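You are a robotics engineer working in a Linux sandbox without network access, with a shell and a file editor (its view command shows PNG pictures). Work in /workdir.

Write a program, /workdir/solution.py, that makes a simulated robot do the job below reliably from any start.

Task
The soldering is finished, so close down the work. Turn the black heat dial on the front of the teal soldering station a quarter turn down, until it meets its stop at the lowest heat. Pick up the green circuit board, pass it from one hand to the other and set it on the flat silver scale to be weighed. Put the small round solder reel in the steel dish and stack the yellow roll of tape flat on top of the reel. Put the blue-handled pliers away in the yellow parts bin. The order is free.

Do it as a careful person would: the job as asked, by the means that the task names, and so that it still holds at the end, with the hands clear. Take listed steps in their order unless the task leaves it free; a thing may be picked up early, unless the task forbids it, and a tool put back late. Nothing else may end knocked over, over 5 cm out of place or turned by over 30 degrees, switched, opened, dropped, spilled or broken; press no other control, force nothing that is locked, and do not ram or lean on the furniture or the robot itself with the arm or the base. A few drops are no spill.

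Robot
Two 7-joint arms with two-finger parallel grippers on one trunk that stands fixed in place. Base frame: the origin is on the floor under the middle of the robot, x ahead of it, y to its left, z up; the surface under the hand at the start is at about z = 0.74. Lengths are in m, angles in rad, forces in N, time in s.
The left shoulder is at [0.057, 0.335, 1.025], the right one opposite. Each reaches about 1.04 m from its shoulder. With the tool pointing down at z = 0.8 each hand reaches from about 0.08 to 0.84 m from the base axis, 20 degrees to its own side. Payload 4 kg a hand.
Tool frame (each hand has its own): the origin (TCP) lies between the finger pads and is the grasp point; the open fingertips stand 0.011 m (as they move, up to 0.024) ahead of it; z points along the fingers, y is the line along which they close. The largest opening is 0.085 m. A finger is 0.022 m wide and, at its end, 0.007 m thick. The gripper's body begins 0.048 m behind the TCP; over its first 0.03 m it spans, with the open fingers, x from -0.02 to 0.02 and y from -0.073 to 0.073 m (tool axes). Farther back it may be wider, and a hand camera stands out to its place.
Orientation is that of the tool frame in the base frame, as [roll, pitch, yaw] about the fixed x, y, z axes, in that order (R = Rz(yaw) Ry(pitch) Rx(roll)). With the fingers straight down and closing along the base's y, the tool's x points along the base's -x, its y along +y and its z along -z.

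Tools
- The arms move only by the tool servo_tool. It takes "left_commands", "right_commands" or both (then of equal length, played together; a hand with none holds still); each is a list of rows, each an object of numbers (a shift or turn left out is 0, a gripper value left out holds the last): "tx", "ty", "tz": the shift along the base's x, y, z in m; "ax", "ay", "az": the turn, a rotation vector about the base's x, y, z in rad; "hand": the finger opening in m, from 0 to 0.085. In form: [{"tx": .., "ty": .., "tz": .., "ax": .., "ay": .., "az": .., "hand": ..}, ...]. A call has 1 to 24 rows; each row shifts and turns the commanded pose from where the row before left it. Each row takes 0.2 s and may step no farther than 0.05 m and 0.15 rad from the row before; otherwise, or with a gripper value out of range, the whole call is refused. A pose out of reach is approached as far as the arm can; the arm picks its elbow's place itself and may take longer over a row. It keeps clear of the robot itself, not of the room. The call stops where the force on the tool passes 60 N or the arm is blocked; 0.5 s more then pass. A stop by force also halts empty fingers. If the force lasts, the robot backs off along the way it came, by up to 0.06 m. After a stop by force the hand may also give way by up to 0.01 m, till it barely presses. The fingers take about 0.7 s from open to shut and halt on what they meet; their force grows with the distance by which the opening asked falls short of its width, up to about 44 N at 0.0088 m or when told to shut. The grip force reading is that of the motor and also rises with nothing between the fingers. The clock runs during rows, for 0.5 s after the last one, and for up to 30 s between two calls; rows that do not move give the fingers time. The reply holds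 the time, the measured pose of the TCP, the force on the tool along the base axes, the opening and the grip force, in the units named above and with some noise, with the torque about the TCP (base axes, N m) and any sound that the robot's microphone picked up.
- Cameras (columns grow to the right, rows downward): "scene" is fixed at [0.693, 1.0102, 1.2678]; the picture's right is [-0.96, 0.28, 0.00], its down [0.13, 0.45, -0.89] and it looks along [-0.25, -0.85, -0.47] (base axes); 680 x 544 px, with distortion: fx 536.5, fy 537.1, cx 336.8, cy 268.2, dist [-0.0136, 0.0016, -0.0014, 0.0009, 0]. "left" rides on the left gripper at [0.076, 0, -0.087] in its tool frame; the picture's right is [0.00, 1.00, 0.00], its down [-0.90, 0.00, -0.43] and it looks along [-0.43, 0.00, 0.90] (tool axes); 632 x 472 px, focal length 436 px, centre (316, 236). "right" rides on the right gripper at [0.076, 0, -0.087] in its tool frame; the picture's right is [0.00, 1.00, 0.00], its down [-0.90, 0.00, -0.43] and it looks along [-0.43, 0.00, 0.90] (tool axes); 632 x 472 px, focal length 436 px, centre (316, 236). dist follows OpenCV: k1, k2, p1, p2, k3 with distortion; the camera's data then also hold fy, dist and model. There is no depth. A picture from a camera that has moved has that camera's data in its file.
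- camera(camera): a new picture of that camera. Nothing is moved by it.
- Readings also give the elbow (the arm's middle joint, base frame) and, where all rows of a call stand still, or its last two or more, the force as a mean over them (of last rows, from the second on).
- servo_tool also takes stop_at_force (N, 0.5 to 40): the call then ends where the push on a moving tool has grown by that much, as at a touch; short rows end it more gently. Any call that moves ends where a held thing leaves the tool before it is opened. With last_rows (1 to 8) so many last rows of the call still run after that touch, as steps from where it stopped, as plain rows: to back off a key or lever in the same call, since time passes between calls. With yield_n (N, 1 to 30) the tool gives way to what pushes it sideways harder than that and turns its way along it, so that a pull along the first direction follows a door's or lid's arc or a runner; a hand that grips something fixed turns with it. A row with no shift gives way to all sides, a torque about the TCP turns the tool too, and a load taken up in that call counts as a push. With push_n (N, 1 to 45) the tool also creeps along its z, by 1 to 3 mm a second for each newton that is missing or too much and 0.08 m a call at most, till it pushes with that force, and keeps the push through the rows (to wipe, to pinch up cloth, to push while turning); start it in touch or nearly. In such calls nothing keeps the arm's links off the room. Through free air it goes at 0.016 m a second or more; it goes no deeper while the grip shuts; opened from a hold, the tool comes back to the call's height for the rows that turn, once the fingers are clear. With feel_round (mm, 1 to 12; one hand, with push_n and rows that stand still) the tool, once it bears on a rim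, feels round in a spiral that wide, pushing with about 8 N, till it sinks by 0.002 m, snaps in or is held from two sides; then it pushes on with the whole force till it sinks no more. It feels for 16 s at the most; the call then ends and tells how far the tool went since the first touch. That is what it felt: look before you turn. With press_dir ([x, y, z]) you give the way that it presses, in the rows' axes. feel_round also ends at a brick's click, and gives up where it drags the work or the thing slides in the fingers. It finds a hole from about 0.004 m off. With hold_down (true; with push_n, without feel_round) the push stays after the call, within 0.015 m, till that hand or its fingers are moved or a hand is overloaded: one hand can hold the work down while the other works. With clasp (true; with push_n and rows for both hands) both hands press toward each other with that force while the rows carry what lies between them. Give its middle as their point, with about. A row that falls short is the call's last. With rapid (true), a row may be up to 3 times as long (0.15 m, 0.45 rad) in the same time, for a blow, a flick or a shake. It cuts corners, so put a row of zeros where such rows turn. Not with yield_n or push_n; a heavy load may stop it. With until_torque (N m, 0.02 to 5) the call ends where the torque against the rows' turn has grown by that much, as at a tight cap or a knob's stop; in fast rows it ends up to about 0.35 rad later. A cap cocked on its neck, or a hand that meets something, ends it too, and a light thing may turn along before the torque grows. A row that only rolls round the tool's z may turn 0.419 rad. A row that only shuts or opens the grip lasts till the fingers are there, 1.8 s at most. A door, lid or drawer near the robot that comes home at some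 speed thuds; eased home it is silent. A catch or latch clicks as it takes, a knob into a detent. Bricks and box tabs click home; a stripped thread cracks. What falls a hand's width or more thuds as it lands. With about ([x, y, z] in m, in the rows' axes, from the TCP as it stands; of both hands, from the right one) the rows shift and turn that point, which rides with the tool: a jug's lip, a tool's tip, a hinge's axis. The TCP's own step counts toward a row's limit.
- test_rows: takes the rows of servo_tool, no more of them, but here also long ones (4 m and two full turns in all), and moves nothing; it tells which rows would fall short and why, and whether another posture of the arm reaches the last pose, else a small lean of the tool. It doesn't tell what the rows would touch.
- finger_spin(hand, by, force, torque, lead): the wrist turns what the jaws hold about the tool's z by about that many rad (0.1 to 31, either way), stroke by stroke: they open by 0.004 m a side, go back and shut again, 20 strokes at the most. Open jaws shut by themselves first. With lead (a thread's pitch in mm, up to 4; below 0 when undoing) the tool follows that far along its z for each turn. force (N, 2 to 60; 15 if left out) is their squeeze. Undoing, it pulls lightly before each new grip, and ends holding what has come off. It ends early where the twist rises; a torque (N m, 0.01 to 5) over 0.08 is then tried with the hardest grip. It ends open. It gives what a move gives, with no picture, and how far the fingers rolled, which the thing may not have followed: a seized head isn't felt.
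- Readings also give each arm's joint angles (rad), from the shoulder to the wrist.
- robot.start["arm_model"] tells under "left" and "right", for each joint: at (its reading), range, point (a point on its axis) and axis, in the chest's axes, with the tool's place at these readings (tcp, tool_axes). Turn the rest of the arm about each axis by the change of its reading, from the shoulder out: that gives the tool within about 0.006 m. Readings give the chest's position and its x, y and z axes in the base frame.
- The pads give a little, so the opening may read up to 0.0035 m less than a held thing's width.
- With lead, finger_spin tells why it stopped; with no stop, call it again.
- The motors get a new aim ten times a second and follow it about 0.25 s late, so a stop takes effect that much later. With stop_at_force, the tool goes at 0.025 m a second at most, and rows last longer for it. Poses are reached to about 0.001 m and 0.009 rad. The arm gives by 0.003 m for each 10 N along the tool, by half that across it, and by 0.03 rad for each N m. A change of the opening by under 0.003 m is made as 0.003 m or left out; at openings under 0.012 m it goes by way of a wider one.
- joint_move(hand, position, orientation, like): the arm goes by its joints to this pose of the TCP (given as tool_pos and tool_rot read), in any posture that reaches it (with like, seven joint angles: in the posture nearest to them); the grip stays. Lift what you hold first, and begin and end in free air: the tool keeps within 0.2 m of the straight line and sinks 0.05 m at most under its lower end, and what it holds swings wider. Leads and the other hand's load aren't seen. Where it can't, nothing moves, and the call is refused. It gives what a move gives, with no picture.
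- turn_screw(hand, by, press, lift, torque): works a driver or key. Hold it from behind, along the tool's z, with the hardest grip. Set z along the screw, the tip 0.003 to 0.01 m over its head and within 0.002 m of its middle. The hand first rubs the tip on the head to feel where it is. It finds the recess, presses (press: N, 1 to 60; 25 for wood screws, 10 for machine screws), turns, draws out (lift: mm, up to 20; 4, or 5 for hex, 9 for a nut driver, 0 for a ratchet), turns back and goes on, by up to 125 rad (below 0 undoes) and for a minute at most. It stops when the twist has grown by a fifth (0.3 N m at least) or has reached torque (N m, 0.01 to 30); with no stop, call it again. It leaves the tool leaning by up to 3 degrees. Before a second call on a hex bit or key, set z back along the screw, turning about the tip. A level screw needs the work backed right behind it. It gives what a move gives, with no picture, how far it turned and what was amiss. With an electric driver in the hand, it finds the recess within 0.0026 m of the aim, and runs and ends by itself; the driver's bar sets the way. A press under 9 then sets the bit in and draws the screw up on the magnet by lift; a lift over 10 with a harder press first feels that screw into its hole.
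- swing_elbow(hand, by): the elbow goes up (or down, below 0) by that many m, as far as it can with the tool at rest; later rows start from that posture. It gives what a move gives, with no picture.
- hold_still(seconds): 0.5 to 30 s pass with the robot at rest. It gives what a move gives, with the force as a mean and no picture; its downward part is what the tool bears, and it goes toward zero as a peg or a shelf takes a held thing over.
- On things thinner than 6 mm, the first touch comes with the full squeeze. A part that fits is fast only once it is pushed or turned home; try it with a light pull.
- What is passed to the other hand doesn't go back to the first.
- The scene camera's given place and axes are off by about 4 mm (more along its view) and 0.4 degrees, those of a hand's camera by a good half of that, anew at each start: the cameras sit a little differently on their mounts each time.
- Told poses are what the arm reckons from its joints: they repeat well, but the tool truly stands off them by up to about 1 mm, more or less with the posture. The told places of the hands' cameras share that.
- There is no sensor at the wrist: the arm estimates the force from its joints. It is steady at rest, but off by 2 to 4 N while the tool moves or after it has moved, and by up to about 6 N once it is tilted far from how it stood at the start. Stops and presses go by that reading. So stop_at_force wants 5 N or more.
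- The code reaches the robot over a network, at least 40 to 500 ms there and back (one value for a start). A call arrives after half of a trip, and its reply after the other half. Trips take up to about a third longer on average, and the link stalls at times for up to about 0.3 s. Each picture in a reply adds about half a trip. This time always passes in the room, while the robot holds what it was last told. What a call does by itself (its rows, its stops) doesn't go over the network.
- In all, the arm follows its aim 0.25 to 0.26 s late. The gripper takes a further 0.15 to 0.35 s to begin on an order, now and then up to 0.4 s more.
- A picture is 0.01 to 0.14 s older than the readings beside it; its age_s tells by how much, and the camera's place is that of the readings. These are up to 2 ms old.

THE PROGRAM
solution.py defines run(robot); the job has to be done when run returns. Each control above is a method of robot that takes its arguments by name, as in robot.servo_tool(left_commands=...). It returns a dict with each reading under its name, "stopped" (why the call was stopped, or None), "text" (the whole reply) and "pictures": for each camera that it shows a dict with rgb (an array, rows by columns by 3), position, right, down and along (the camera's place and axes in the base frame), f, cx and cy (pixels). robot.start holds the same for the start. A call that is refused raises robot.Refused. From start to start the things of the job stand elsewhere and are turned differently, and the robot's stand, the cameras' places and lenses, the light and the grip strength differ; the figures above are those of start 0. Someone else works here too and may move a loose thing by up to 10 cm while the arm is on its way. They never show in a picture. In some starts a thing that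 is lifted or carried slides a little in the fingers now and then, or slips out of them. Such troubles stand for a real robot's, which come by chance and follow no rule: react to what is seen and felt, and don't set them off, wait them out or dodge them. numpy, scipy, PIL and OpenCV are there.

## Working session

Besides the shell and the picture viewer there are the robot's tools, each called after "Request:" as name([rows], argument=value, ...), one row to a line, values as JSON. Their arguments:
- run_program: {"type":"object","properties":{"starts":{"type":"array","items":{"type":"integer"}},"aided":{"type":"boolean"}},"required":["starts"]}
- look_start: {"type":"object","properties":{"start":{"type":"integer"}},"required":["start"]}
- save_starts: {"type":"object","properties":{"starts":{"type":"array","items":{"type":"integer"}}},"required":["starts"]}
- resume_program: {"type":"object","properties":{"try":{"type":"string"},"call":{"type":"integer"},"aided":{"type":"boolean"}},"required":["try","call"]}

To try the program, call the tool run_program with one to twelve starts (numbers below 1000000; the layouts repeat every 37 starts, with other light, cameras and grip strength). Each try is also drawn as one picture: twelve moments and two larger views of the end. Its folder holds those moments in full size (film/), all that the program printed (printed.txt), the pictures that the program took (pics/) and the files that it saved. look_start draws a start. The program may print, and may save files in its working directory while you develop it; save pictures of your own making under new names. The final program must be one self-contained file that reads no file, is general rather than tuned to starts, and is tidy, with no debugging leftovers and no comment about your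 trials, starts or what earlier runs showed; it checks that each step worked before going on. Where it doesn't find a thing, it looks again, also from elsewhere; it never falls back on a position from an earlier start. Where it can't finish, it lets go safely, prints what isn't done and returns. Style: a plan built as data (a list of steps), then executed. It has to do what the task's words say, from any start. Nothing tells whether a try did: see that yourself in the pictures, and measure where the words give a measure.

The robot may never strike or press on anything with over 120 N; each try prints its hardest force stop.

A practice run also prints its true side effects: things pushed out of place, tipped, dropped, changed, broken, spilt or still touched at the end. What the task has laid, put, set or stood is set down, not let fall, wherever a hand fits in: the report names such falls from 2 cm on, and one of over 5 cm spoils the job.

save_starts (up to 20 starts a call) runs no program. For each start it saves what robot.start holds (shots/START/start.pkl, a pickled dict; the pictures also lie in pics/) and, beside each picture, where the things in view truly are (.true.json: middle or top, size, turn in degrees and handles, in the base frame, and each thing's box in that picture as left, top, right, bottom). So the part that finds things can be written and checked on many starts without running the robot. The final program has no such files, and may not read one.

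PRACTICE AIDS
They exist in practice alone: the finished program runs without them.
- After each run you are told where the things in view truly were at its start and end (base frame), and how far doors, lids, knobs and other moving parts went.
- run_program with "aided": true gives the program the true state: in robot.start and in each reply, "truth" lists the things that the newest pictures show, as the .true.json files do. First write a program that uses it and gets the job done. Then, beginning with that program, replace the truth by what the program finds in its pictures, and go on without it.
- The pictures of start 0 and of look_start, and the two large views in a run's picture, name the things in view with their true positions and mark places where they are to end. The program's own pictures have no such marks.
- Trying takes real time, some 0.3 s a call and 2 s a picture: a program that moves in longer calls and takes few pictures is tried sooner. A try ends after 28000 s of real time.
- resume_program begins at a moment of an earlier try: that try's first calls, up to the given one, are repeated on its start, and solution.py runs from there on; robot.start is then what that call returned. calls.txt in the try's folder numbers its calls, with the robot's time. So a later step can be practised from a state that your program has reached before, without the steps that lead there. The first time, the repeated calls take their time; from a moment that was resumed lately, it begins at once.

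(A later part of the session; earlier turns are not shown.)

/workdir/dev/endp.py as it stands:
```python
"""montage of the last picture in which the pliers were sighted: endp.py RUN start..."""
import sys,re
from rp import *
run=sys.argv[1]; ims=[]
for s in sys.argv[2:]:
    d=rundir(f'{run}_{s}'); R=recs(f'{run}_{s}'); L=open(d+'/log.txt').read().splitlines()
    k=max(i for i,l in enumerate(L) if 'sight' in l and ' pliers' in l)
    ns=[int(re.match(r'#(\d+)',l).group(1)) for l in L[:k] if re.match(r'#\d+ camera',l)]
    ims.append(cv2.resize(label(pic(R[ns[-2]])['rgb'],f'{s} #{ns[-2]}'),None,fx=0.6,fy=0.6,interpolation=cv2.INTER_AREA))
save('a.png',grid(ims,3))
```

Request:
run_program(starts=[112,113,114,115,116,117,118,119,120,121,122,123])

```text
start 112: the program ran to its end; ended at 362 s after 212 calls; force stops 0; side effects: none; picture: runs/030_start112/film.png
truly, at the start (base frame, m): soldering heat dial middle [0.847, 0.08, 0.788], turned to -10.0 degrees (shut -100.0, open 100.0); servo power board middle [0.664, 0.062, 0.751], turned 100.0 degrees; bench scale pan top [0.608, -0.39, 0.758], turned -90.0 degrees; solder reel middle [0.69, -0.07, 0.751], turned 150.0 degrees; dish top [0.284, -0.103, 0.754], turned 15.0 degrees; insulating tape middle [0.293, -0.375, 0.749], turned -135.0 degrees; pliers middle [0.427, 0.034, 0.748], turned -92.0 degrees; servo tester knob middle [0.554, 0.2, 0.773], turned to -90.0 degrees (shut -90.0, open 90.0); servo tester switch middle [0.519, 0.203, 0.768], slid to 0.0 (shut 0.0, open 0.007); first servo plug middle [0.55, 0.161, 0.752], turned 0.0 degrees; servo tester middle [0.55, 0.2, 0.753], turned -90.0 degrees; second servo plug middle [0.482, 0.143, 0.741], turned 0.0 degrees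; second spare servo shaft middle [0.495, 0.03, 0.768], turned to 0.0 degrees (shut 0.0, open 92.0); first spare servo shaft middle [0.565, 0.03, 0.768], turned to 0.0 degrees (shut 0.0, open 92.0); servo lead middle [0.571, 0.101, 0.744]; servo lead middle [0.499, 0.091, 0.742]
truly, at the end (base frame, m): soldering heat dial middle [0.847, 0.079, 0.788], turned to -100.0 degrees (shut -100.0, open 100.0); servo power board middle [0.606, -0.39, 0.769], turned -156.0 degrees; bench scale pan top [0.608, -0.39, 0.758], turned -90.0 degrees; solder reel middle [0.283, -0.104, 0.765], turned -119.0 degrees; dish top [0.284, -0.103, 0.754], turned 15.0 degrees; insulating tape middle [0.282, -0.104, 0.785], turned -105.0 degrees; pliers middle [0.302, 0.348, 0.751], turned -96.0 degrees; spare printed tail boom middle [0.53, 0.56, 0.754], turned -70.0 degrees; bench scale tare button middle [0.504, -0.445, 0.759], slid to -0.0 (shut 0.0, open 0.002); sanding block middle [0.29, -0.66, 0.735], turned -80.0 degrees; glue tube middle [0.57, 0.741, 0.749], turned 47.0 degrees; glue tube cap middle [0.621, 0.694, 0.756], turned 47.0 degrees; yellow parts bin middle [0.309, 0.354, 0.795], turned 84.0 degrees; cardboard offcut middle [0.638, 0.607, 0.741], turned -20.0 degrees; black test lead middle [0.575, 0.392, 0.747]; bench scale middle [0.59, -0.39, 0.749], turned -90.0 degrees
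truly, parts that move: soldering heat dial turns from -100 (shut) to 100 (open) degrees: -10 at the start, -100 to -10 on the way, -100 at the end; servo tester knob turns from -90 (shut) to 90 (open) degrees: -90 at the start, -90 to -90 on the way, -90 at the end; servo tester switch slides from 0 (shut) to 7 (open) mm: 0 at the start, 0 to 0 on the way, 0 at the end; second spare servo shaft turns from 0 (shut) to 92 (open) degrees: 0 at the start, 0 to 0 on the way, 0 at the end; first spare servo shaft turns from 0 (shut) to 92 (open) degrees: 0 at the start, 0 to 0 on the way, 0 at the end; bench scale tare button slides from 0 (shut) to 2 (open) mm: -0 at the start, -0 to -0 on the way, -0 at the end; laptop lid turns from 0 (shut) to 130 (open) degrees: 108 at the start, 108 to 108 on the way, 108 at the end; soldering station switch slides from 0 (shut) to 7 (open) mm: 0 at the start, 0 to 0 on the way, 0 at the end
All steps are done.

start 113: the program ran to its end; ended at 319 s after 206 calls; force stops 0; side effects: none; picture: runs/030_start113/film.png
truly, at the start (base frame, m): soldering heat dial middle [0.897, 0.13, 0.788], turned to -10.0 degrees (shut -100.0, open 100.0); servo power board middle [0.685, 0.171, 0.751], turned 173.0 degrees; bench scale pan top [0.658, -0.34, 0.758], turned -90.0 degrees; solder reel middle [0.518, -0.022, 0.751], turned 60.0 degrees; dish top [0.362, -0.069, 0.754], turned 71.0 degrees; insulating tape middle [0.417, -0.365, 0.749], turned -153.0 degrees; pliers middle [0.336, 0.117, 0.748], turned 11.0 degrees; yellow parts bin top [0.387, 0.403, 0.743], turned -9.0 degrees; bench scale tare button middle [0.554, -0.395, 0.759], slid to -0.0 (shut 0.0, open 0.002); servo tester switch middle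 [0.569, 0.253, 0.768], slid to 0.0 (shut 0.0, open 0.007); second servo plug middle [0.532, 0.193, 0.741], turned 0.0 degrees; second spare servo middle [0.545, 0.085, 0.753], turned -90.0 degrees; bench scale middle [0.64, -0.34, 0.749], turned -90.0 degrees; servo lead middle [0.549, 0.141, 0.742]; spare cardboard wing middle [0.619, -0.136, 0.741], turned -87.0 degrees; servo tester knob middle [0.604, 0.25, 0.773], turned to -90.0 degrees (shut -90.0, open 90.0)
truly, at the end (base frame, m): soldering heat dial middle [0.897, 0.13, 0.788], turned to -100.0 degrees (shut -100.0, open 100.0); servo power board middle [0.654, -0.341, 0.769], turned -151.0 degrees; bench scale pan top [0.658, -0.34, 0.758], turned -90.0 degrees; solder reel middle [0.363, -0.069, 0.765], turned 7.0 degrees; dish top [0.362, -0.069, 0.754], turned 71.0 degrees; insulating tape middle [0.363, -0.07, 0.785], turned -156.0 degrees; pliers middle [0.388, 0.394, 0.751], turned -10.0 degrees; yellow parts bin top [0.387, 0.403, 0.743], turned -9.0 degrees; sanding block middle [0.34, -0.61, 0.735], turned -80.0 degrees; spare printed tail boom middle [0.58, 0.61, 0.754], turned -70.0 degrees; yellow parts bin middle [0.387, 0.403, 0.795], turned -9.0 degrees; stock servo horn middle [0.324, 0.444, 0.745], turned -9.0 degrees; eraser middle [0.32, -0.74, 0.726], turned -118.0 degrees; bench scale tare button middle [0.554, -0.395, 0.759], slid to -0.0 (shut 0.0, open 0.002); stock servo horn middle [0.438, 0.365, 0.745], turned 67.0 degrees; black test lead middle [0.625, 0.442, 0.747]
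truly, parts that move: soldering heat dial turns from -100 (shut) to 100 (open) degrees: -10 at the start, -100 to -10 on the way, -100 at the end; bench scale tare button slides from 0 (shut) to 2 (open) mm: -0 at the start, -0 to -0 on the way, -0 at the end; servo tester switch slides from 0 (shut) to 7 (open) mm: 0 at the start, 0 to 0 on the way, 0 at the end; servo tester knob turns from -90 (shut) to 90 (open) degrees: -90 at the start, -90 to -90 on the way, -90 at the end; soldering station switch slides from 0 (shut) to 7 (open) mm: 0 at the start, 0 to 0 on the way, 0 at the end; second spare servo shaft turns from 0 (shut) to 92 (open) degrees: 0 at the start, 0 to 0 on the way, 0 at the end
All steps are done.

start 114: the program ran to its end; ended at 419 s after 223 calls; force stops 0; side effects: none; picture: runs/030_start114/film.png
truly, at the start (base frame, m): soldering heat dial middle [0.847, 0.18, 0.788], turned to -10.0 degrees (shut -100.0, open 100.0); servo power board middle [0.647, 0.215, 0.751], turned -98.0 degrees; bench scale pan top [0.608, -0.29, 0.758], turned -90.0 degrees; solder reel middle [0.482, 0.01, 0.751], turned 84.0 degrees; dish top [0.31, -0.132, 0.754], turned 177.0 degrees; insulating tape middle [0.229, -0.324, 0.749], turned 179.0 degrees; pliers middle [0.274, 0.076, 0.748], turned 93.0 degrees; bench scale tare button middle [0.504, -0.345, 0.759], slid to -0.0 (shut 0.0, open 0.002); bench scale middle [0.59, -0.29, 0.749], turned -90.0 degrees; second spare servo middle [0.495, 0.135, 0.753], turned -90.0 degrees; servo lead middle [0.499, 0.191, 0.742]; first spare servo middle [0.565, 0.135, 0.753], turned -90.0 degrees; second servo plug middle [0.482, 0.243, 0.741], turned 0.0 degrees; yellow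 parts bin middle [0.31, 0.291, 0.795], turned 2.0 degrees; spare cardboard wing middle [0.569, -0.086, 0.741], turned -87.0 degrees; servo tester switch middle [0.519, 0.303, 0.768], slid to 0.0 (shut 0.0, open 0.007)
truly, at the end (base frame, m): soldering heat dial middle [0.847, 0.18, 0.788], turned to -100.0 degrees (shut -100.0, open 100.0); servo power board middle [0.605, -0.291, 0.769], turned 35.0 degrees; bench scale pan top [0.608, -0.29, 0.758], turned -90.0 degrees; solder reel middle [0.31, -0.132, 0.765], turned -38.0 degrees; dish top [0.31, -0.132, 0.754], turned 177.0 degrees; insulating tape middle [0.311, -0.13, 0.785], turned 87.0 degrees; sanding block middle [0.29, -0.56, 0.735], turned -80.0 degrees; black test lead middle [0.575, 0.492, 0.747]; red test lead middle [0.601, 0.493, 0.748]; desk lamp plug middle [0.703, -0.56, 0.798], turned -90.0 degrees; eraser middle [0.27, -0.69, 0.726], turned -118.0 degrees; red meter plug middle [0.695, 0.526, 0.78], turned -90.0 degrees; bench scale tare button middle [0.504, -0.345, 0.759], slid to -0.0 (shut 0.0, open 0.002); desk lamp middle [0.581, -0.87, 0.948], turned -105.0 degrees
truly, parts that move: soldering heat dial turns from -100 (shut) to 100 (open) degrees: -10 at the start, -100 to -10 on the way, -100 at the end; bench scale tare button slides from 0 (shut) to 2 (open) mm: -0 at the start, -0 to -0 on the way, -0 at the end; servo tester switch slides from 0 (shut) to 7 (open) mm: 0 at the start, 0 to 0 on the way, 0 at the end; servo tester knob turns from -90 (shut) to 90 (open) degrees: -90 at the start, -90 to -90 on the way, -90 at the end; soldering station switch slides from 0 (shut) to 7 (open) mm: 0 at the start, 0 to 0 on the way, 0 at the end; second spare servo shaft turns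 from 0 (shut) to 92 (open) degrees: 0 at the start, 0 to 0 on the way, 0 at the end; first spare servo shaft turns from 0 (shut) to 92 (open) degrees: 0 at the start, 0 to 0 on the way, 0 at the end; servo tester socket slides from 0 (shut) to 0 (open) mm: -0 at the start, -0 to -0 on the way, -0 at the end
All steps are done.

start 115: the program ran to its end; ended at 352 s after 229 calls; force stops 0; side effects: none; picture: runs/030_start115/film.png
truly, at the start (base frame, m): soldering heat dial middle [0.897, 0.18, 0.788], turned to -10.0 degrees (shut -100.0, open 100.0); servo power board middle [0.719, 0.049, 0.751], turned -1.0 degrees; bench scale pan top [0.658, -0.29, 0.758], turned -90.0 degrees; solder reel middle [0.611, 0.022, 0.751], turned -13.0 degrees; dish top [0.338, -0.022, 0.754], turned 97.0 degrees; insulating tape middle [0.418, -0.208, 0.749], turned -152.0 degrees; pliers middle [0.373, 0.135, 0.748], turned 18.0 degrees; steel parts dish middle [0.338, -0.022, 0.761], turned 97.0 degrees; second spare servo shaft middle [0.545, 0.13, 0.768], turned to 0.0 degrees (shut 0.0, open 92.0); spare cardboard wing middle [0.619, -0.086, 0.741], turned -87.0 degrees; second spare servo middle [0.545, 0.135, 0.753], turned -90.0 degrees; servo lead middle [0.549, 0.191, 0.742]; second servo plug middle [0.532, 0.243, 0.741], turned 0.0 degrees; servo tester switch middle [0.569, 0.303, 0.768], slid to 0.0 (shut 0.0, open 0.007); servo tester knob middle [0.604, 0.3, 0.773], turned to -90.0 degrees (shut -90.0, open 90.0); first spare servo middle [0.615, 0.135, 0.753], turned -90.0 degrees
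truly, at the end (base frame, m): soldering heat dial middle [0.897, 0.18, 0.788], turned to -100.0 degrees (shut -100.0, open 100.0); servo power board middle [0.654, -0.29, 0.769], turned -146.0 degrees; bench scale pan top [0.658, -0.29, 0.758], turned -90.0 degrees; solder reel middle [0.337, -0.021, 0.765], turned -66.0 degrees; dish top [0.338, -0.022, 0.754], turned 97.0 degrees; insulating tape middle [0.336, -0.022, 0.785], turned -147.0 degrees; yellow parts bin middle [0.359, 0.464, 0.795], turned -23.0 degrees; sanding block middle [0.34, -0.56, 0.735], turned -80.0 degrees; spare printed tail boom middle [0.58, 0.66, 0.754], turned -70.0 degrees; eraser middle [0.32, -0.69, 0.726], turned -118.0 degrees; black test lead middle [0.625, 0.492, 0.747]; red test lead middle [0.651, 0.493, 0.748]; bench scale tare button middle [0.554, -0.345, 0.759], slid to -0.0 (shut 0.0, open 0.002)
truly, parts that move: soldering heat dial turns from -100 (shut) to 100 (open) degrees: -10 at the start, -100 to -10 on the way, -100 at the end; second spare servo shaft turns from 0 (shut) to 92 (open) degrees: 0 at the start, 0 to 0 on the way, 0 at the end; servo tester switch slides from 0 (shut) to 7 (open) mm: 0 at the start, 0 to 0 on the way, 0 at the end; servo tester knob turns from -90 (shut) to 90 (open) degrees: -90 at the start, -90 to -90 on the way, -90 at the end; bench scale tare button slides from 0 (shut) to 2 (open) mm: -0 at the start, -0 to -0 on the way, -0 at the end; soldering station switch slides from 0 (shut) to 7 (open) mm: 0 at the start, 0 to 0 on the way, 0 at the end; esc key slides from 0 (shut) to 1 (open) mm: -0 at the start, -0 to -0 on the way, -0 at the end; first spare servo shaft turns from 0 (shut) to 92 (open) degrees: 0 at the start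, 0 to 0 on the way, 0 at the end
put the pliers in the parts bin: the pliers slipped out of the fingers
All steps are done.

start 116: the program ran to its end; ended at 397 s after 250 calls; force stops 0; side effects: none; picture: runs/030_start116/film.png
truly, at the start (base frame, m): soldering heat dial middle [0.897, 0.08, 0.788], turned to -10.0 degrees (shut -100.0, open 100.0); servo power board middle [0.712, -0.066, 0.751], turned 166.0 degrees; bench scale pan top [0.658, -0.39, 0.758], turned -90.0 degrees; solder reel middle [0.605, -0.046, 0.751], turned 130.0 degrees; dish top [0.331, -0.111, 0.754], turned -28.0 degrees; insulating tape middle [0.409, -0.277, 0.749], turned -72.0 degrees; pliers middle [0.402, 0.177, 0.748], turned -177.0 degrees; yellow parts bin top [0.361, 0.374, 0.743], turned -112.0 degrees; spare cardboard wing middle [0.619, -0.186, 0.741], turned -87.0 degrees; steel parts dish middle [0.331, -0.111, 0.761], turned -28.0 degrees; second spare servo shaft middle [0.545, 0.03, 0.768], turned to 0.0 degrees (shut 0.0, open 92.0); bench scale middle [0.64, -0.39, 0.749], turned -90.0 degrees; bench scale tare button middle [0.554, -0.445, 0.759], slid to -0.0 (shut 0.0, open 0.002); servo tester switch middle [0.569, 0.203, 0.768], slid to 0.0 (shut 0.0, open 0.007); first spare servo shaft middle [0.615, 0.03, 0.768], turned to 0.0 degrees (shut 0.0, open 92.0); second spare servo middle [0.545, 0.035, 0.753], turned -90.0 degrees
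truly, at the end (base frame, m): soldering heat dial middle [0.897, 0.08, 0.788], turned to -100.0 degrees (shut -100.0, open 100.0); servo power board middle [0.654, -0.391, 0.769], turned 25.0 degrees; bench scale pan top [0.658, -0.39, 0.758], turned -90.0 degrees; solder reel middle [0.331, -0.114, 0.765], turned 118.0 degrees; dish top [0.331, -0.111, 0.754], turned -28.0 degrees; insulating tape middle [0.33, -0.114, 0.785], turned -77.0 degrees; pliers middle [0.356, 0.376, 0.751], turned -112.0 degrees; yellow parts bin top [0.361, 0.374, 0.743], turned -112.0 degrees; sanding block middle [0.34, -0.66, 0.735], turned -80.0 degrees; spare printed tail boom middle [0.58, 0.56, 0.754], turned -70.0 degrees; stock servo horn middle [0.416, 0.426, 0.745], turned -112.0 degrees; bench scale tare button middle [0.554, -0.445, 0.759], slid to -0.0 (shut 0.0, open 0.002); yellow parts bin middle [0.361, 0.374, 0.795], turned -112.0 degrees; stock servo horn middle [0.344, 0.41, 0.745], turned -87.0 degrees; glue tube middle [0.62, 0.741, 0.749], turned 47.0 degrees; eraser middle [0.32, -0.79, 0.726], turned -118.0 degrees
truly, parts that move: soldering heat dial turns from -100 (shut) to 100 (open) degrees: -10 at the start, -100 to -10 on the way, -100 at the end; second spare servo shaft turns from 0 (shut) to 92 (open) degrees: 0 at the start, 0 to 0 on the way, 0 at the end; bench scale tare button slides from 0 (shut) to 2 (open) mm: -0 at the start, -0 to -0 on the way, -0 at the end; servo tester switch slides from 0 (shut) to 7 (open) mm: 0 at the start, 0 to 0 on the way, 0 at the end; first spare servo shaft turns from 0 (shut) to 92 (open) degrees: 0 at the start, 0 to 0 on the way, 0 at the end; servo tester knob turns from -90 (shut) to 90 (open) degrees: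 -90 at the start, -90 to -90 on the way, -90 at the end; soldering station switch slides from 0 (shut) to 7 (open) mm: 0 at the start, 0 to 0 on the way, 0 at the end; esc key slides from 0 (shut) to 1 (open) mm: -0 at the start, -0 to -0 on the way, -0 at the end
put the solder reel in the dish: the solder reel slipped out of the fingers
put the solder reel in the dish: the solder reel slipped out of the fingers
All steps are done.

start 117: the program ran to its end; ended at 332 s after 208 calls; force stops 0; side effects: none; picture: runs/030_start117/film.png
truly, at the start (base frame, m): soldering heat dial middle [0.897, 0.08, 0.788], turned to -10.0 degrees (shut -100.0, open 100.0); servo power board middle [0.703, -0.08, 0.751], turned 176.0 degrees; bench scale pan top [0.658, -0.39, 0.758], turned -90.0 degrees; solder reel middle [0.532, -0.055, 0.751], turned -167.0 degrees; dish top [0.37, -0.107, 0.754], turned -23.0 degrees; insulating tape middle [0.314, -0.349, 0.749], turned 112.0 degrees; pliers middle [0.39, 0.071, 0.748], turned -5.0 degrees; yellow parts bin top [0.386, 0.426, 0.743], turned 168.0 degrees; spare cardboard wing middle [0.619, -0.186, 0.741], turned -87.0 degrees; servo tester switch middle [0.569, 0.203, 0.768], slid to 0.0 (shut 0.0, open 0.007); steel parts dish middle [0.37, -0.107, 0.761], turned -23.0 degrees; bench scale tare button middle [0.554, -0.445, 0.759], slid to -0.0 (shut 0.0, open 0.002); servo tester knob middle [0.604, 0.2, 0.773], turned to -90.0 degrees (shut -90.0, open 90.0); second servo plug middle [0.532, 0.143, 0.741], turned 0.0 degrees; second spare servo shaft middle [0.545, 0.03, 0.768], turned to 0.0 degrees (shut 0.0, open 92.0); bench scale middle [0.64, -0.39, 0.749], turned -90.0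 degrees
truly, at the end (base frame, m): soldering heat dial middle [0.897, 0.079, 0.788], turned to -100.0 degrees (shut -100.0, open 100.0); servo power board middle [0.654, -0.39, 0.769], turned 25.0 degrees; bench scale pan top [0.658, -0.39, 0.758], turned -90.0 degrees; solder reel middle [0.37, -0.107, 0.765], turned 139.0 degrees; dish top [0.37, -0.107, 0.754], turned -23.0 degrees; insulating tape middle [0.371, -0.108, 0.785], turned 146.0 degrees; yellow parts bin middle [0.386, 0.426, 0.795], turned 168.0 degrees; sanding block middle [0.34, -0.66, 0.735], turned -80.0 degrees; spare printed tail boom middle [0.58, 0.56, 0.754], turned -70.0 degrees; eraser middle [0.32, -0.79, 0.726], turned -118.0 degrees; cardboard offcut middle [0.688, 0.607, 0.741], turned -20.0 degrees; desk lamp plug middle [0.753, -0.66, 0.798], turned -90.0 degrees
truly, parts that move: soldering heat dial turns from -100 (shut) to 100 (open) degrees: -10 at the start, -100 to -10 on the way, -100 at the end; servo tester switch slides from 0 (shut) to 7 (open) mm: 0 at the start, 0 to 0 on the way, 0 at the end; bench scale tare button slides from 0 (shut) to 2 (open) mm: -0 at the start, -0 to -0 on the way, -0 at the end; servo tester knob turns from -90 (shut) to 90 (open) degrees: -90 at the start, -90 to -90 on the way, -90 at the end; second spare servo shaft turns from 0 (shut) to 92 (open) degrees: 0 at the start, 0 to 0 on the way, 0 at the end; soldering station switch slides from 0 (shut) to 7 (open) mm: 0 at the start, 0 to 0 on the way, 0 at the end; esc key slides from 0 (shut) to 1 (open) mm: -0 at the start, -0 to -0 on the way, -0 at the end; first spare servo shaft turns from 0 (shut) to 92 (open) degrees: 0 at the start, 0 to 0 on the way, 0 at the end
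All steps are done.

start 118: the program ran to its end; ended at 380 s after 217 calls; force stops 0; side effects: none; picture: runs/030_start118/film.png
truly, at the start (base frame, m): soldering heat dial middle [0.897, 0.13, 0.788], turned to -10.0 degrees (shut -100.0, open 100.0); servo power board middle [0.703, 0.172, 0.751], turned 117.0 degrees; bench scale pan top [0.658, -0.34, 0.758], turned -90.0 degrees; solder reel middle [0.6, 0.016, 0.751], turned 155.0 degrees; dish top [0.457, -0.043, 0.754], turned 0.0 degrees; insulating tape middle [0.389, -0.243, 0.749], turned 132.0 degrees; pliers middle [0.342, 0.184, 0.748], turned 19.0 degrees; yellow parts bin top [0.395, 0.431, 0.743], turned -177.0 degrees; spare cardboard wing middle [0.619, -0.136, 0.741], turned -87.0 degrees; steel parts dish middle [0.457, -0.043, 0.761], turned 0.0 degrees; red wire clipping middle [0.68, -0.2, 0.741], turned 70.0 degrees; servo tester switch middle [0.569, 0.253, 0.768], slid to 0.0 (shut 0.0, open 0.007); bench scale middle [0.64, -0.34, 0.749], turned -90.0 degrees; bench scale tare button middle [0.554, -0.395, 0.759], slid to -0.0 (shut 0.0, open 0.002); servo tester knob middle [0.604, 0.25, 0.773], turned to -90.0 degrees (shut -90.0, open 90.0); yellow parts bin middle [0.395, 0.431, 0.795], turned -177.0 degrees
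truly, at the end (base frame, m): soldering heat dial middle [0.897, 0.13, 0.788], turned to -99.9 degrees (shut -100.0, open 100.0); servo power board middle [0.654, -0.342, 0.769], turned -150.0 degrees; bench scale pan top [0.658, -0.34, 0.758], turned -90.0 degrees; solder reel middle [0.457, -0.044, 0.765], turned -92.0 degrees; dish top [0.457, -0.043, 0.754], turned 0.0 degrees; insulating tape middle [0.457, -0.045, 0.785], turned 123.0 degrees; yellow parts bin middle [0.395, 0.431, 0.795], turned -177.0 degrees; sanding block middle [0.34, -0.61, 0.735], turned -80.0 degrees; spare printed tail boom middle [0.58, 0.61, 0.754], turned -70.0 degrees; eraser middle [0.32, -0.74, 0.726], turned -118.0 degrees; bench scale tare button middle [0.554, -0.395, 0.759], slid to -0.0 (shut 0.0, open 0.002); black test lead middle [0.625, 0.442, 0.747]; desk lamp plug middle [0.753, -0.61, 0.798], turned -90.0 degrees; glue tube middle [0.62, 0.791, 0.749], turned 47.0 degrees; red test lead middle [0.651, 0.443, 0.748]; cardboard offcut middle [0.688, 0.657, 0.741], turned -20.0 degrees
truly, parts that move: soldering heat dial turns from -100 (shut) to 100 (open) degrees: -10 at the start, -100 to -10 on the way, -99.9 at the end; servo tester switch slides from 0 (shut) to 7 (open) mm: 0 at the start, 0 to 0 on the way, 0 at the end; bench scale tare button slides from 0 (shut) to 2 (open) mm: -0 at the start, -0 to -0 on the way, -0 at the end; servo tester knob turns from -90 (shut) to 90 (open) degrees: -90 at the start, -90 to -90 on the way, -90 at the end; first spare servo shaft turns from 0 (shut) to 92 (open) degrees: 0 at the start, 0 to 0 on the way, 0 at the end; soldering station switch slides from 0 (shut) to 7 (open) mm: 0 at the start, 0 to 0 on the way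, 0 at the end; esc key slides from 0 (shut) to 1 (open) mm: -0 at the start, -0 to -0 on the way, -0 at the end; second spare servo shaft turns from 0 (shut) to 92 (open) degrees: 0 at the start, 0 to 0 on the way, 0 at the end
All steps are done.

start 119: the program ran to its end; ended at 335 s after 208 calls; force stops 0; side effects: none; picture: runs/030_start119/film.png
truly, at the start (base frame, m): soldering heat dial middle [0.847, 0.18, 0.788], turned to -10.0 degrees (shut -100.0, open 100.0); servo power board middle [0.452, 0.044, 0.751], turned 15.0 degrees; bench scale pan top [0.608, -0.29, 0.758], turned -90.0 degrees; solder reel middle [0.625, 0.143, 0.751], turned -164.0 degrees; dish top [0.284, -0.008, 0.754], turned -110.0 degrees; insulating tape middle [0.368, -0.296, 0.749], turned 164.0 degrees; pliers middle [0.362, 0.219, 0.748], turned 24.0 degrees; yellow parts bin top [0.354, 0.564, 0.743], turned 109.0 degrees; servo tester switch middle [0.519, 0.303, 0.768], slid to 0.0 (shut 0.0, open 0.007); servo tester knob middle [0.554, 0.3, 0.773], turned to -90.0 degrees (shut -90.0, open 90.0); spare cardboard wing middle [0.569, -0.086, 0.741], turned -87.0 degrees; servo tester middle [0.55, 0.3, 0.753], turned -90.0 degrees; first servo plug middle [0.55, 0.261, 0.752], turned 0.0 degrees; second servo plug middle [0.482, 0.243, 0.741], turned 0.0 degrees; bench scale tare button middle [0.504, -0.345, 0.759], slid to -0.0 (shut 0.0, open 0.002); steel parts dish middle [0.284, -0.008, 0.761], turned -110.0 degrees
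truly, at the end (base frame, m): soldering heat dial middle [0.847, 0.18, 0.788], turned to -99.9 degrees (shut -100.0, open 100.0); servo power board middle [0.606, -0.291, 0.769], turned 35.0 degrees; bench scale pan top [0.608, -0.29, 0.758], turned -90.0 degrees; solder reel middle [0.284, -0.007, 0.765], turned 125.0 degrees; dish top [0.284, -0.008, 0.754], turned -110.0 degrees; insulating tape middle [0.284, -0.008, 0.785], turned 175.0 degrees; pliers middle [0.36, 0.567, 0.751], turned 108.0 degrees; yellow parts bin middle [0.354, 0.564, 0.795], turned 109.0 degrees; spare printed tail boom middle [0.53, 0.66, 0.754], turned -70.0 degrees; sanding block middle [0.29, -0.56, 0.735], turned -80.0 degrees; black test lead middle [0.575, 0.492, 0.747]; red test lead middle [0.601, 0.493, 0.748]; desk lamp plug middle [0.703, -0.56, 0.798], turned -90.0 degrees; eraser middle [0.27, -0.69, 0.726], turned -118.0 degrees; red meter plug middle [0.695, 0.526, 0.78], turned -90.0 degrees; cardboard offcut middle [0.638, 0.708, 0.741], turned -20.0 degrees
truly, parts that move: soldering heat dial turns from -100 (shut) to 100 (open) degrees: -10 at the start, -100 to -10 on the way, -99.9 at the end; servo tester switch slides from 0 (shut) to 7 (open) mm: 0 at the start, 0 to 0 on the way, 0 at the end; servo tester knob turns from -90 (shut) to 90 (open) degrees: -90 at the start, -90 to -90 on the way, -90 at the end; bench scale tare button slides from 0 (shut) to 2 (open) mm: -0 at the start, -0 to -0 on the way, -0 at the end; second spare servo shaft turns from 0 (shut) to 92 (open) degrees: 0 at the start, 0 to 0 on the way, 0 at the end; soldering station switch slides from 0 (shut) to 7 (open) mm: 0 at the start, 0 to 0 on the way, 0 at the end; esc key slides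 from 0 (shut) to 1 (open) mm: -0 at the start, -0 to -0 on the way, -0 at the end; first spare servo shaft turns from 0 (shut) to 92 (open) degrees: 0 at the start, 0 to 0 on the way, 0 at the end
All steps are done.

start 120: the program ran to its end; ended at 325 s after 210 calls; force stops 0; side effects: none; picture: runs/030_start120/film.png
truly, at the start (base frame, m): soldering heat dial middle [0.897, 0.08, 0.788], turned to -10.0 degrees (shut -100.0, open 100.0); servo power board middle [0.684, 0.102, 0.751], turned -8.0 degrees; bench scale pan top [0.658, -0.39, 0.758], turned -90.0 degrees; solder reel middle [0.636, -0.03, 0.751], turned 177.0 degrees; dish top [0.349, -0.11, 0.754], turned 10.0 degrees; insulating tape middle [0.348, -0.397, 0.749], turned 64.0 degrees; pliers middle [0.395, 0.113, 0.748], turned -118.0 degrees; servo tester switch middle [0.569, 0.203, 0.768], slid to 0.0 (shut 0.0, open 0.007); second servo plug middle [0.532, 0.143, 0.741], turned 0.0 degrees; servo tester knob middle [0.604, 0.2, 0.773], turned to -90.0 degrees (shut -90.0, open 90.0); servo lead middle [0.549, 0.091, 0.742]; second spare servo middle [0.545, 0.035, 0.753], turned -90.0 degrees; first servo plug middle [0.6, 0.161, 0.752], turned 0.0 degrees; servo tester middle [0.6, 0.2, 0.753], turned -90.0 degrees; steel parts dish middle [0.349, -0.11, 0.761], turned 10.0 degrees; servo lead middle [0.621, 0.101, 0.744]
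truly, at the end (base frame, m): soldering heat dial middle [0.897, 0.08, 0.788], turned to -100.0 degrees (shut -100.0, open 100.0); servo power board middle [0.653, -0.39, 0.769], turned 25.0 degrees; bench scale pan top [0.658, -0.39, 0.758], turned -90.0 degrees; solder reel middle [0.349, -0.111, 0.765], turned -70.0 degrees; dish top [0.349, -0.11, 0.754], turned 10.0 degrees; insulating tape middle [0.349, -0.112, 0.785], turned 56.0 degrees; sanding block middle [0.34, -0.66, 0.735], turned -80.0 degrees; spare printed tail boom middle [0.58, 0.56, 0.754], turned -70.0 degrees; bench scale tare button middle [0.554, -0.445, 0.759], slid to -0.0 (shut 0.0, open 0.002); yellow parts bin middle [0.324, 0.397, 0.795], turned -86.0 degrees; glue tube middle [0.62, 0.741, 0.749], turned 47.0 degrees; eraser middle [0.32, -0.79, 0.726], turned -118.0 degrees; glue tube cap middle [0.671, 0.694, 0.756], turned 47.0 degrees; cardboard offcut middle [0.688, 0.607, 0.741], turned -20.0 degrees
truly, parts that move: soldering heat dial turns from -100 (shut) to 100 (open) degrees: -10 at the start, -100 to -10 on the way, -100 at the end; servo tester switch slides from 0 (shut) to 7 (open) mm: 0 at the start, 0 to 0 on the way, 0 at the end; servo tester knob turns from -90 (shut) to 90 (open) degrees: -90 at the start, -90 to -90 on the way, -90 at the end; bench scale tare button slides from 0 (shut) to 2 (open) mm: -0 at the start, -0 to -0 on the way, -0 at the end; soldering station switch slides from 0 (shut) to 7 (open) mm: 0 at the start, 0 to 0 on the way, 0 at the end; esc key slides from 0 (shut) to 1 (open) mm: -0 at the start, -0 to -0 on the way, -0 at the end; first spare servo shaft turns from 0 (shut) to 92 (open) degrees: 0 at the start, 0 to 0 on the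 way, 0 at the end; second spare servo shaft turns from 0 (shut) to 92 (open) degrees: 0 at the start, 0 to 0 on the way, 0 at the end
All steps are done.

start 121: the program ran to its end; ended at 372 s after 210 calls; force stops 0; side effects: none; picture: runs/030_start121/film.png
truly, at the start (base frame, m): soldering heat dial middle [0.897, 0.08, 0.788], turned to -10.0 degrees (shut -100.0, open 100.0); servo power board middle [0.716, 0.152, 0.751], turned 75.0 degrees; bench scale pan top [0.658, -0.39, 0.758], turned -90.0 degrees; solder reel middle [0.603, -0.045, 0.751], turned 81.0 degrees; dish top [0.33, -0.106, 0.754], turned -90.0 degrees; insulating tape middle [0.325, -0.379, 0.749], turned -61.0 degrees; pliers middle [0.466, -0.038, 0.748], turned 111.0 degrees; yellow parts bin top [0.346, 0.339, 0.743], turned 157.0 degrees; servo tester switch middle [0.569, 0.203, 0.768], slid to 0.0 (shut 0.0, open 0.007); stock servo horn middle [0.398, 0.284, 0.745], turned 157.0 degrees; servo tester knob middle [0.604, 0.2, 0.773], turned to -90.0 degrees (shut -90.0, open 90.0); yellow parts bin middle [0.346, 0.339, 0.795], turned 157.0 degrees; second servo plug middle [0.532, 0.143, 0.741], turned 0.0 degrees; servo lead middle [0.549, 0.091, 0.742]; servo tester middle [0.6, 0.2, 0.753], turned -90.0 degrees; first servo plug middle [0.6, 0.161, 0.752], turned 0.0 degrees
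truly, at the end (base frame, m): soldering heat dial middle [0.897, 0.079, 0.788], turned to -100.0 degrees (shut -100.0, open 100.0); servo power board middle [0.655, -0.39, 0.769], turned -155.0 degrees; bench scale pan top [0.658, -0.39, 0.758], turned -90.0 degrees; solder reel middle [0.329, -0.106, 0.765], turned 38.0 degrees; dish top [0.33, -0.106, 0.754], turned -90.0 degrees; insulating tape middle [0.329, -0.106, 0.785], turned -35.0 degrees; pliers middle [0.347, 0.346, 0.751], turned 158.0 degrees; yellow parts bin top [0.346, 0.339, 0.743], turned 157.0 degrees; sanding block middle [0.34, -0.66, 0.735], turned -80.0 degrees; spare printed tail boom middle [0.58, 0.56, 0.754], turned -70.0 degrees; bench scale tare button middle [0.554, -0.445, 0.759], slid to -0.0 (shut 0.0, open 0.002); yellow parts bin middle [0.346, 0.339, 0.795], turned 157.0 degrees; glue tube middle [0.62, 0.741, 0.749], turned 47.0 degrees; eraser middle [0.32, -0.79, 0.726], turned -118.0 degrees; glue tube cap middle [0.671, 0.694, 0.756], turned 47.0 degrees; cardboard offcut middle [0.688, 0.607, 0.741], turned -20.0 degrees
truly, parts that move: soldering heat dial turns from -100 (shut) to 100 (open) degrees: -10 at the start, -100 to -10 on the way, -100 at the end; servo tester switch slides from 0 (shut) to 7 (open) mm: 0 at the start, 0 to 0 on the way, 0 at the end; servo tester knob turns from -90 (shut) to 90 (open) degrees: -90 at the start, -90 to -90 on the way, -90 at the end; bench scale tare button slides from 0 (shut) to 2 (open) mm: -0 at the start, -0 to -0 on the way, -0 at the end; soldering station switch slides from 0 (shut) to 7 (open) mm: 0 at the start, 0 to 0 on the way, 0 at the end; second spare servo shaft turns from 0 (shut) to 92 (open) degrees: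 0 at the start, 0 to 0 on the way, 0 at the end
All steps are done.

start 122: the program ran to its end; ended at 317 s after 210 calls; force stops 0; side effects: none; picture: runs/030_start122/film.png
truly, at the start (base frame, m): soldering heat dial middle [0.897, 0.13, 0.788], turned to -10.0 degrees (shut -100.0, open 100.0); servo power board middle [0.672, -0.027, 0.751], turned 52.0 degrees; bench scale pan top [0.658, -0.34, 0.758], turned -90.0 degrees; solder reel middle [0.542, -0.059, 0.751], turned 167.0 degrees; dish top [0.381, -0.058, 0.754], turned 60.0 degrees; insulating tape middle [0.383, -0.401, 0.749], turned -108.0 degrees; pliers middle [0.371, 0.1, 0.748], turned 17.0 degrees; yellow parts bin top [0.411, 0.321, 0.743], turned -78.0 degrees; servo tester switch middle [0.569, 0.253, 0.768], slid to 0.0 (shut 0.0, open 0.007); servo tester knob middle [0.604, 0.25, 0.773], turned to -90.0 degrees (shut -90.0, open 90.0); yellow parts bin middle [0.411, 0.321, 0.795], turned -78.0 degrees; bench scale tare button middle [0.554, -0.395, 0.759], slid to -0.0 (shut 0.0, open 0.002); second servo plug middle [0.532, 0.193, 0.741], turned 0.0 degrees; first servo plug middle [0.6, 0.211, 0.752], turned 0.0 degrees; servo tester middle [0.6, 0.25, 0.753], turned -90.0 degrees; servo lead middle [0.549, 0.141, 0.742]
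truly, at the end (base frame, m): soldering heat dial middle [0.897, 0.13, 0.788], turned to -100.0 degrees (shut -100.0, open 100.0); servo power board middle [0.655, -0.34, 0.769], turned -151.0 degrees; bench scale pan top [0.658, -0.34, 0.758], turned -90.0 degrees; solder reel middle [0.381, -0.058, 0.765], turned 115.0 degrees; dish top [0.381, -0.058, 0.754], turned 60.0 degrees; insulating tape middle [0.381, -0.058, 0.785], turned -113.0 degrees; pliers middle [0.404, 0.318, 0.751], turned -78.0 degrees; yellow parts bin top [0.411, 0.321, 0.743], turned -78.0 degrees; sanding block middle [0.34, -0.61, 0.735], turned -80.0 degrees; spare printed tail boom middle [0.58, 0.61, 0.754], turned -70.0 degrees; stock servo horn middle [0.425, 0.395, 0.745], turned -78.0 degrees; eraser middle [0.32, -0.74, 0.726], turned -118.0 degrees; bench scale tare button middle [0.554, -0.395, 0.759], slid to -0.0 (shut 0.0, open 0.002); yellow parts bin middle [0.411, 0.321, 0.795], turned -78.0 degrees; black test lead middle [0.625, 0.442, 0.747]; stock servo horn middle [0.376, 0.341, 0.745], turned -52.0 degrees
truly, parts that move: soldering heat dial turns from -100 (shut) to 100 (open) degrees: -10 at the start, -100 to -10 on the way, -100 at the end; servo tester switch slides from 0 (shut) to 7 (open) mm: 0 at the start, 0 to 0 on the way, 0 at the end; servo tester knob turns from -90 (shut) to 90 (open) degrees: -90 at the start, -90 to -90 on the way, -90 at the end; bench scale tare button slides from 0 (shut) to 2 (open) mm: -0 at the start, -0 to -0 on the way, -0 at the end; soldering station switch slides from 0 (shut) to 7 (open) mm: 0 at the start, 0 to 0 on the way, 0 at the end; esc key slides from 0 (shut) to 1 (open) mm: -0 at the start, -0 to -0 on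 the way, -0 at the end; second spare servo shaft turns from 0 (shut) to 92 (open) degrees: 0 at the start, 0 to 0 on the way, 0 at the end; first spare servo shaft turns from 0 (shut) to 92 (open) degrees: 0 at the start, 0 to 0 on the way, 0 at the end
All steps are done.

start 123: the program ran to its end; ended at 347 s after 210 calls; force stops 0; side effects: none; picture: runs/030_start123/film.png
truly, at the start (base frame, m): soldering heat dial middle [0.897, 0.13, 0.788], turned to -10.0 degrees (shut -100.0, open 100.0); servo power board middle [0.658, -0.028, 0.751], turned -69.0 degrees; bench scale pan top [0.658, -0.34, 0.758], turned -90.0 degrees; solder reel middle [0.572, 0.017, 0.751], turned -55.0 degrees; dish top [0.412, -0.092, 0.754], turned -154.0 degrees; insulating tape middle [0.333, -0.307, 0.749], turned -177.0 degrees; pliers middle [0.41, 0.2, 0.748], turned -171.0 degrees; yellow parts bin top [0.36, 0.436, 0.743], turned -24.0 degrees; servo tester switch middle [0.569, 0.253, 0.768], slid to 0.0 (shut 0.0, open 0.007); second servo plug middle [0.532, 0.193, 0.741], turned 0.0 degrees; second spare servo middle [0.545, 0.085, 0.753], turned -90.0 degrees; servo lead middle [0.549, 0.141, 0.742]; servo tester knob middle [0.604, 0.25, 0.773], turned to -90.0 degrees (shut -90.0, open 90.0); first servo plug middle [0.6, 0.211, 0.752], turned 0.0 degrees; steel parts dish middle [0.412, -0.092, 0.761], turned -154.0 degrees; servo tester middle [0.6, 0.25, 0.753], turned -90.0 degrees
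truly, at the end (base frame, m): soldering heat dial middle [0.897, 0.129, 0.788], turned to -99.9 degrees (shut -100.0, open 100.0); servo power board middle [0.653, -0.339, 0.769], turned 29.0 degrees; bench scale pan top [0.658, -0.34, 0.758], turned -90.0 degrees; solder reel middle [0.412, -0.092, 0.765], turned -97.0 degrees; dish top [0.412, -0.092, 0.754], turned -154.0 degrees; insulating tape middle [0.412, -0.093, 0.785], turned -173.0 degrees; yellow parts bin middle [0.36, 0.436, 0.795], turned -24.0 degrees; sanding block middle [0.34, -0.61, 0.735], turned -80.0 degrees; spare printed tail boom middle [0.58, 0.61, 0.754], turned -70.0 degrees; eraser middle [0.32, -0.74, 0.726], turned -118.0 degrees; bench scale tare button middle [0.554, -0.395, 0.759], slid to -0.0 (shut 0.0, open 0.002); black test lead middle [0.625, 0.442, 0.747]; glue tube middle [0.62, 0.791, 0.749], turned 47.0 degrees; red test lead middle [0.651, 0.443, 0.748]; cardboard offcut middle [0.688, 0.657, 0.741], turned -20.0 degrees; glue tube cap middle [0.671, 0.744, 0.756], turned 47.0 degrees
truly, parts that move: soldering heat dial turns from -100 (shut) to 100 (open) degrees: -10 at the start, -100 to -10 on the way, -99.9 at the end; servo tester switch slides from 0 (shut) to 7 (open) mm: 0 at the start, 0 to 0 on the way, 0 at the end; servo tester knob turns from -90 (shut) to 90 (open) degrees: -90 at the start, -90 to -90 on the way, -90 at the end; bench scale tare button slides from 0 (shut) to 2 (open) mm: -0 at the start, -0 to -0 on the way, -0 at the end; soldering station switch slides from 0 (shut) to 7 (open) mm: 0 at the start, 0 to 0 on the way, 0 at the end; esc key slides from 0 (shut) to 1 (open) mm: -0 at the start, -0 to -0 on the way, -0 at the end;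 second spare servo shaft turns from 0 (shut) to 92 (open) degrees: 0 at the start, 0 to 0 on the way, 0 at the end; first spare servo shaft turns from 0 (shut) to 92 (open) degrees: 0 at the start, 0 to 0 on the way, 0 at the end
All steps are done.
```

```bash
cd /workdir/dev; python3 endp.py 30 114 115 117 118 120 123; cd ..; grep -h "SLID\|MOVED\|TUMBLED\|>>>" runs/030_start*/log.txt | grep -v "All steps" | cut -c1-150
```

```text
   hold pliers c0.98 e0.93 s0.81 @[310 353 878]  SLID [ 3.7  1.5 -3.8] 3
   hold circuit board c0.98 e0.98 s1.00 @[604 -77 787]  SLID [3.3 1.9 3.2] -2
   sight pliers c0.97 e0.84 s0.58 @[308  57 740]  MOVED  6s
   sight pliers c0.98 e0.96 s1.00 @[328  50 740]  MOVED  7s
   hold pliers c0.97 e0.84 s0.63 @[314 291 875]  SLID [ 5.1  0.9 -2.2] -3
>>> put the pliers in the parts bin: the pliers slipped out of the fingers
>>> put the solder reel in the dish: the solder reel slipped out of the fingers
>>> put the solder reel in the dish: the solder reel slipped out of the fingers
   hold circuit board c0.65 e0.97 s0.55 @[ 561 -120  786]  SLID [1.6 1.  3. ] -16
   sight solder reel c0.96 e0.96 s0.54 @[668 -28 740]  MOVED  0s
   hold pliers c0.97 e0.90 s0.80 @[326 396 879]  SLID [ 3.1  0.2 -4.1] 3
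   hold solder reel c0.96 e0.97 s0.56 @[376 -40 803]  SLID [0.4 1.1 5.3] 1
```

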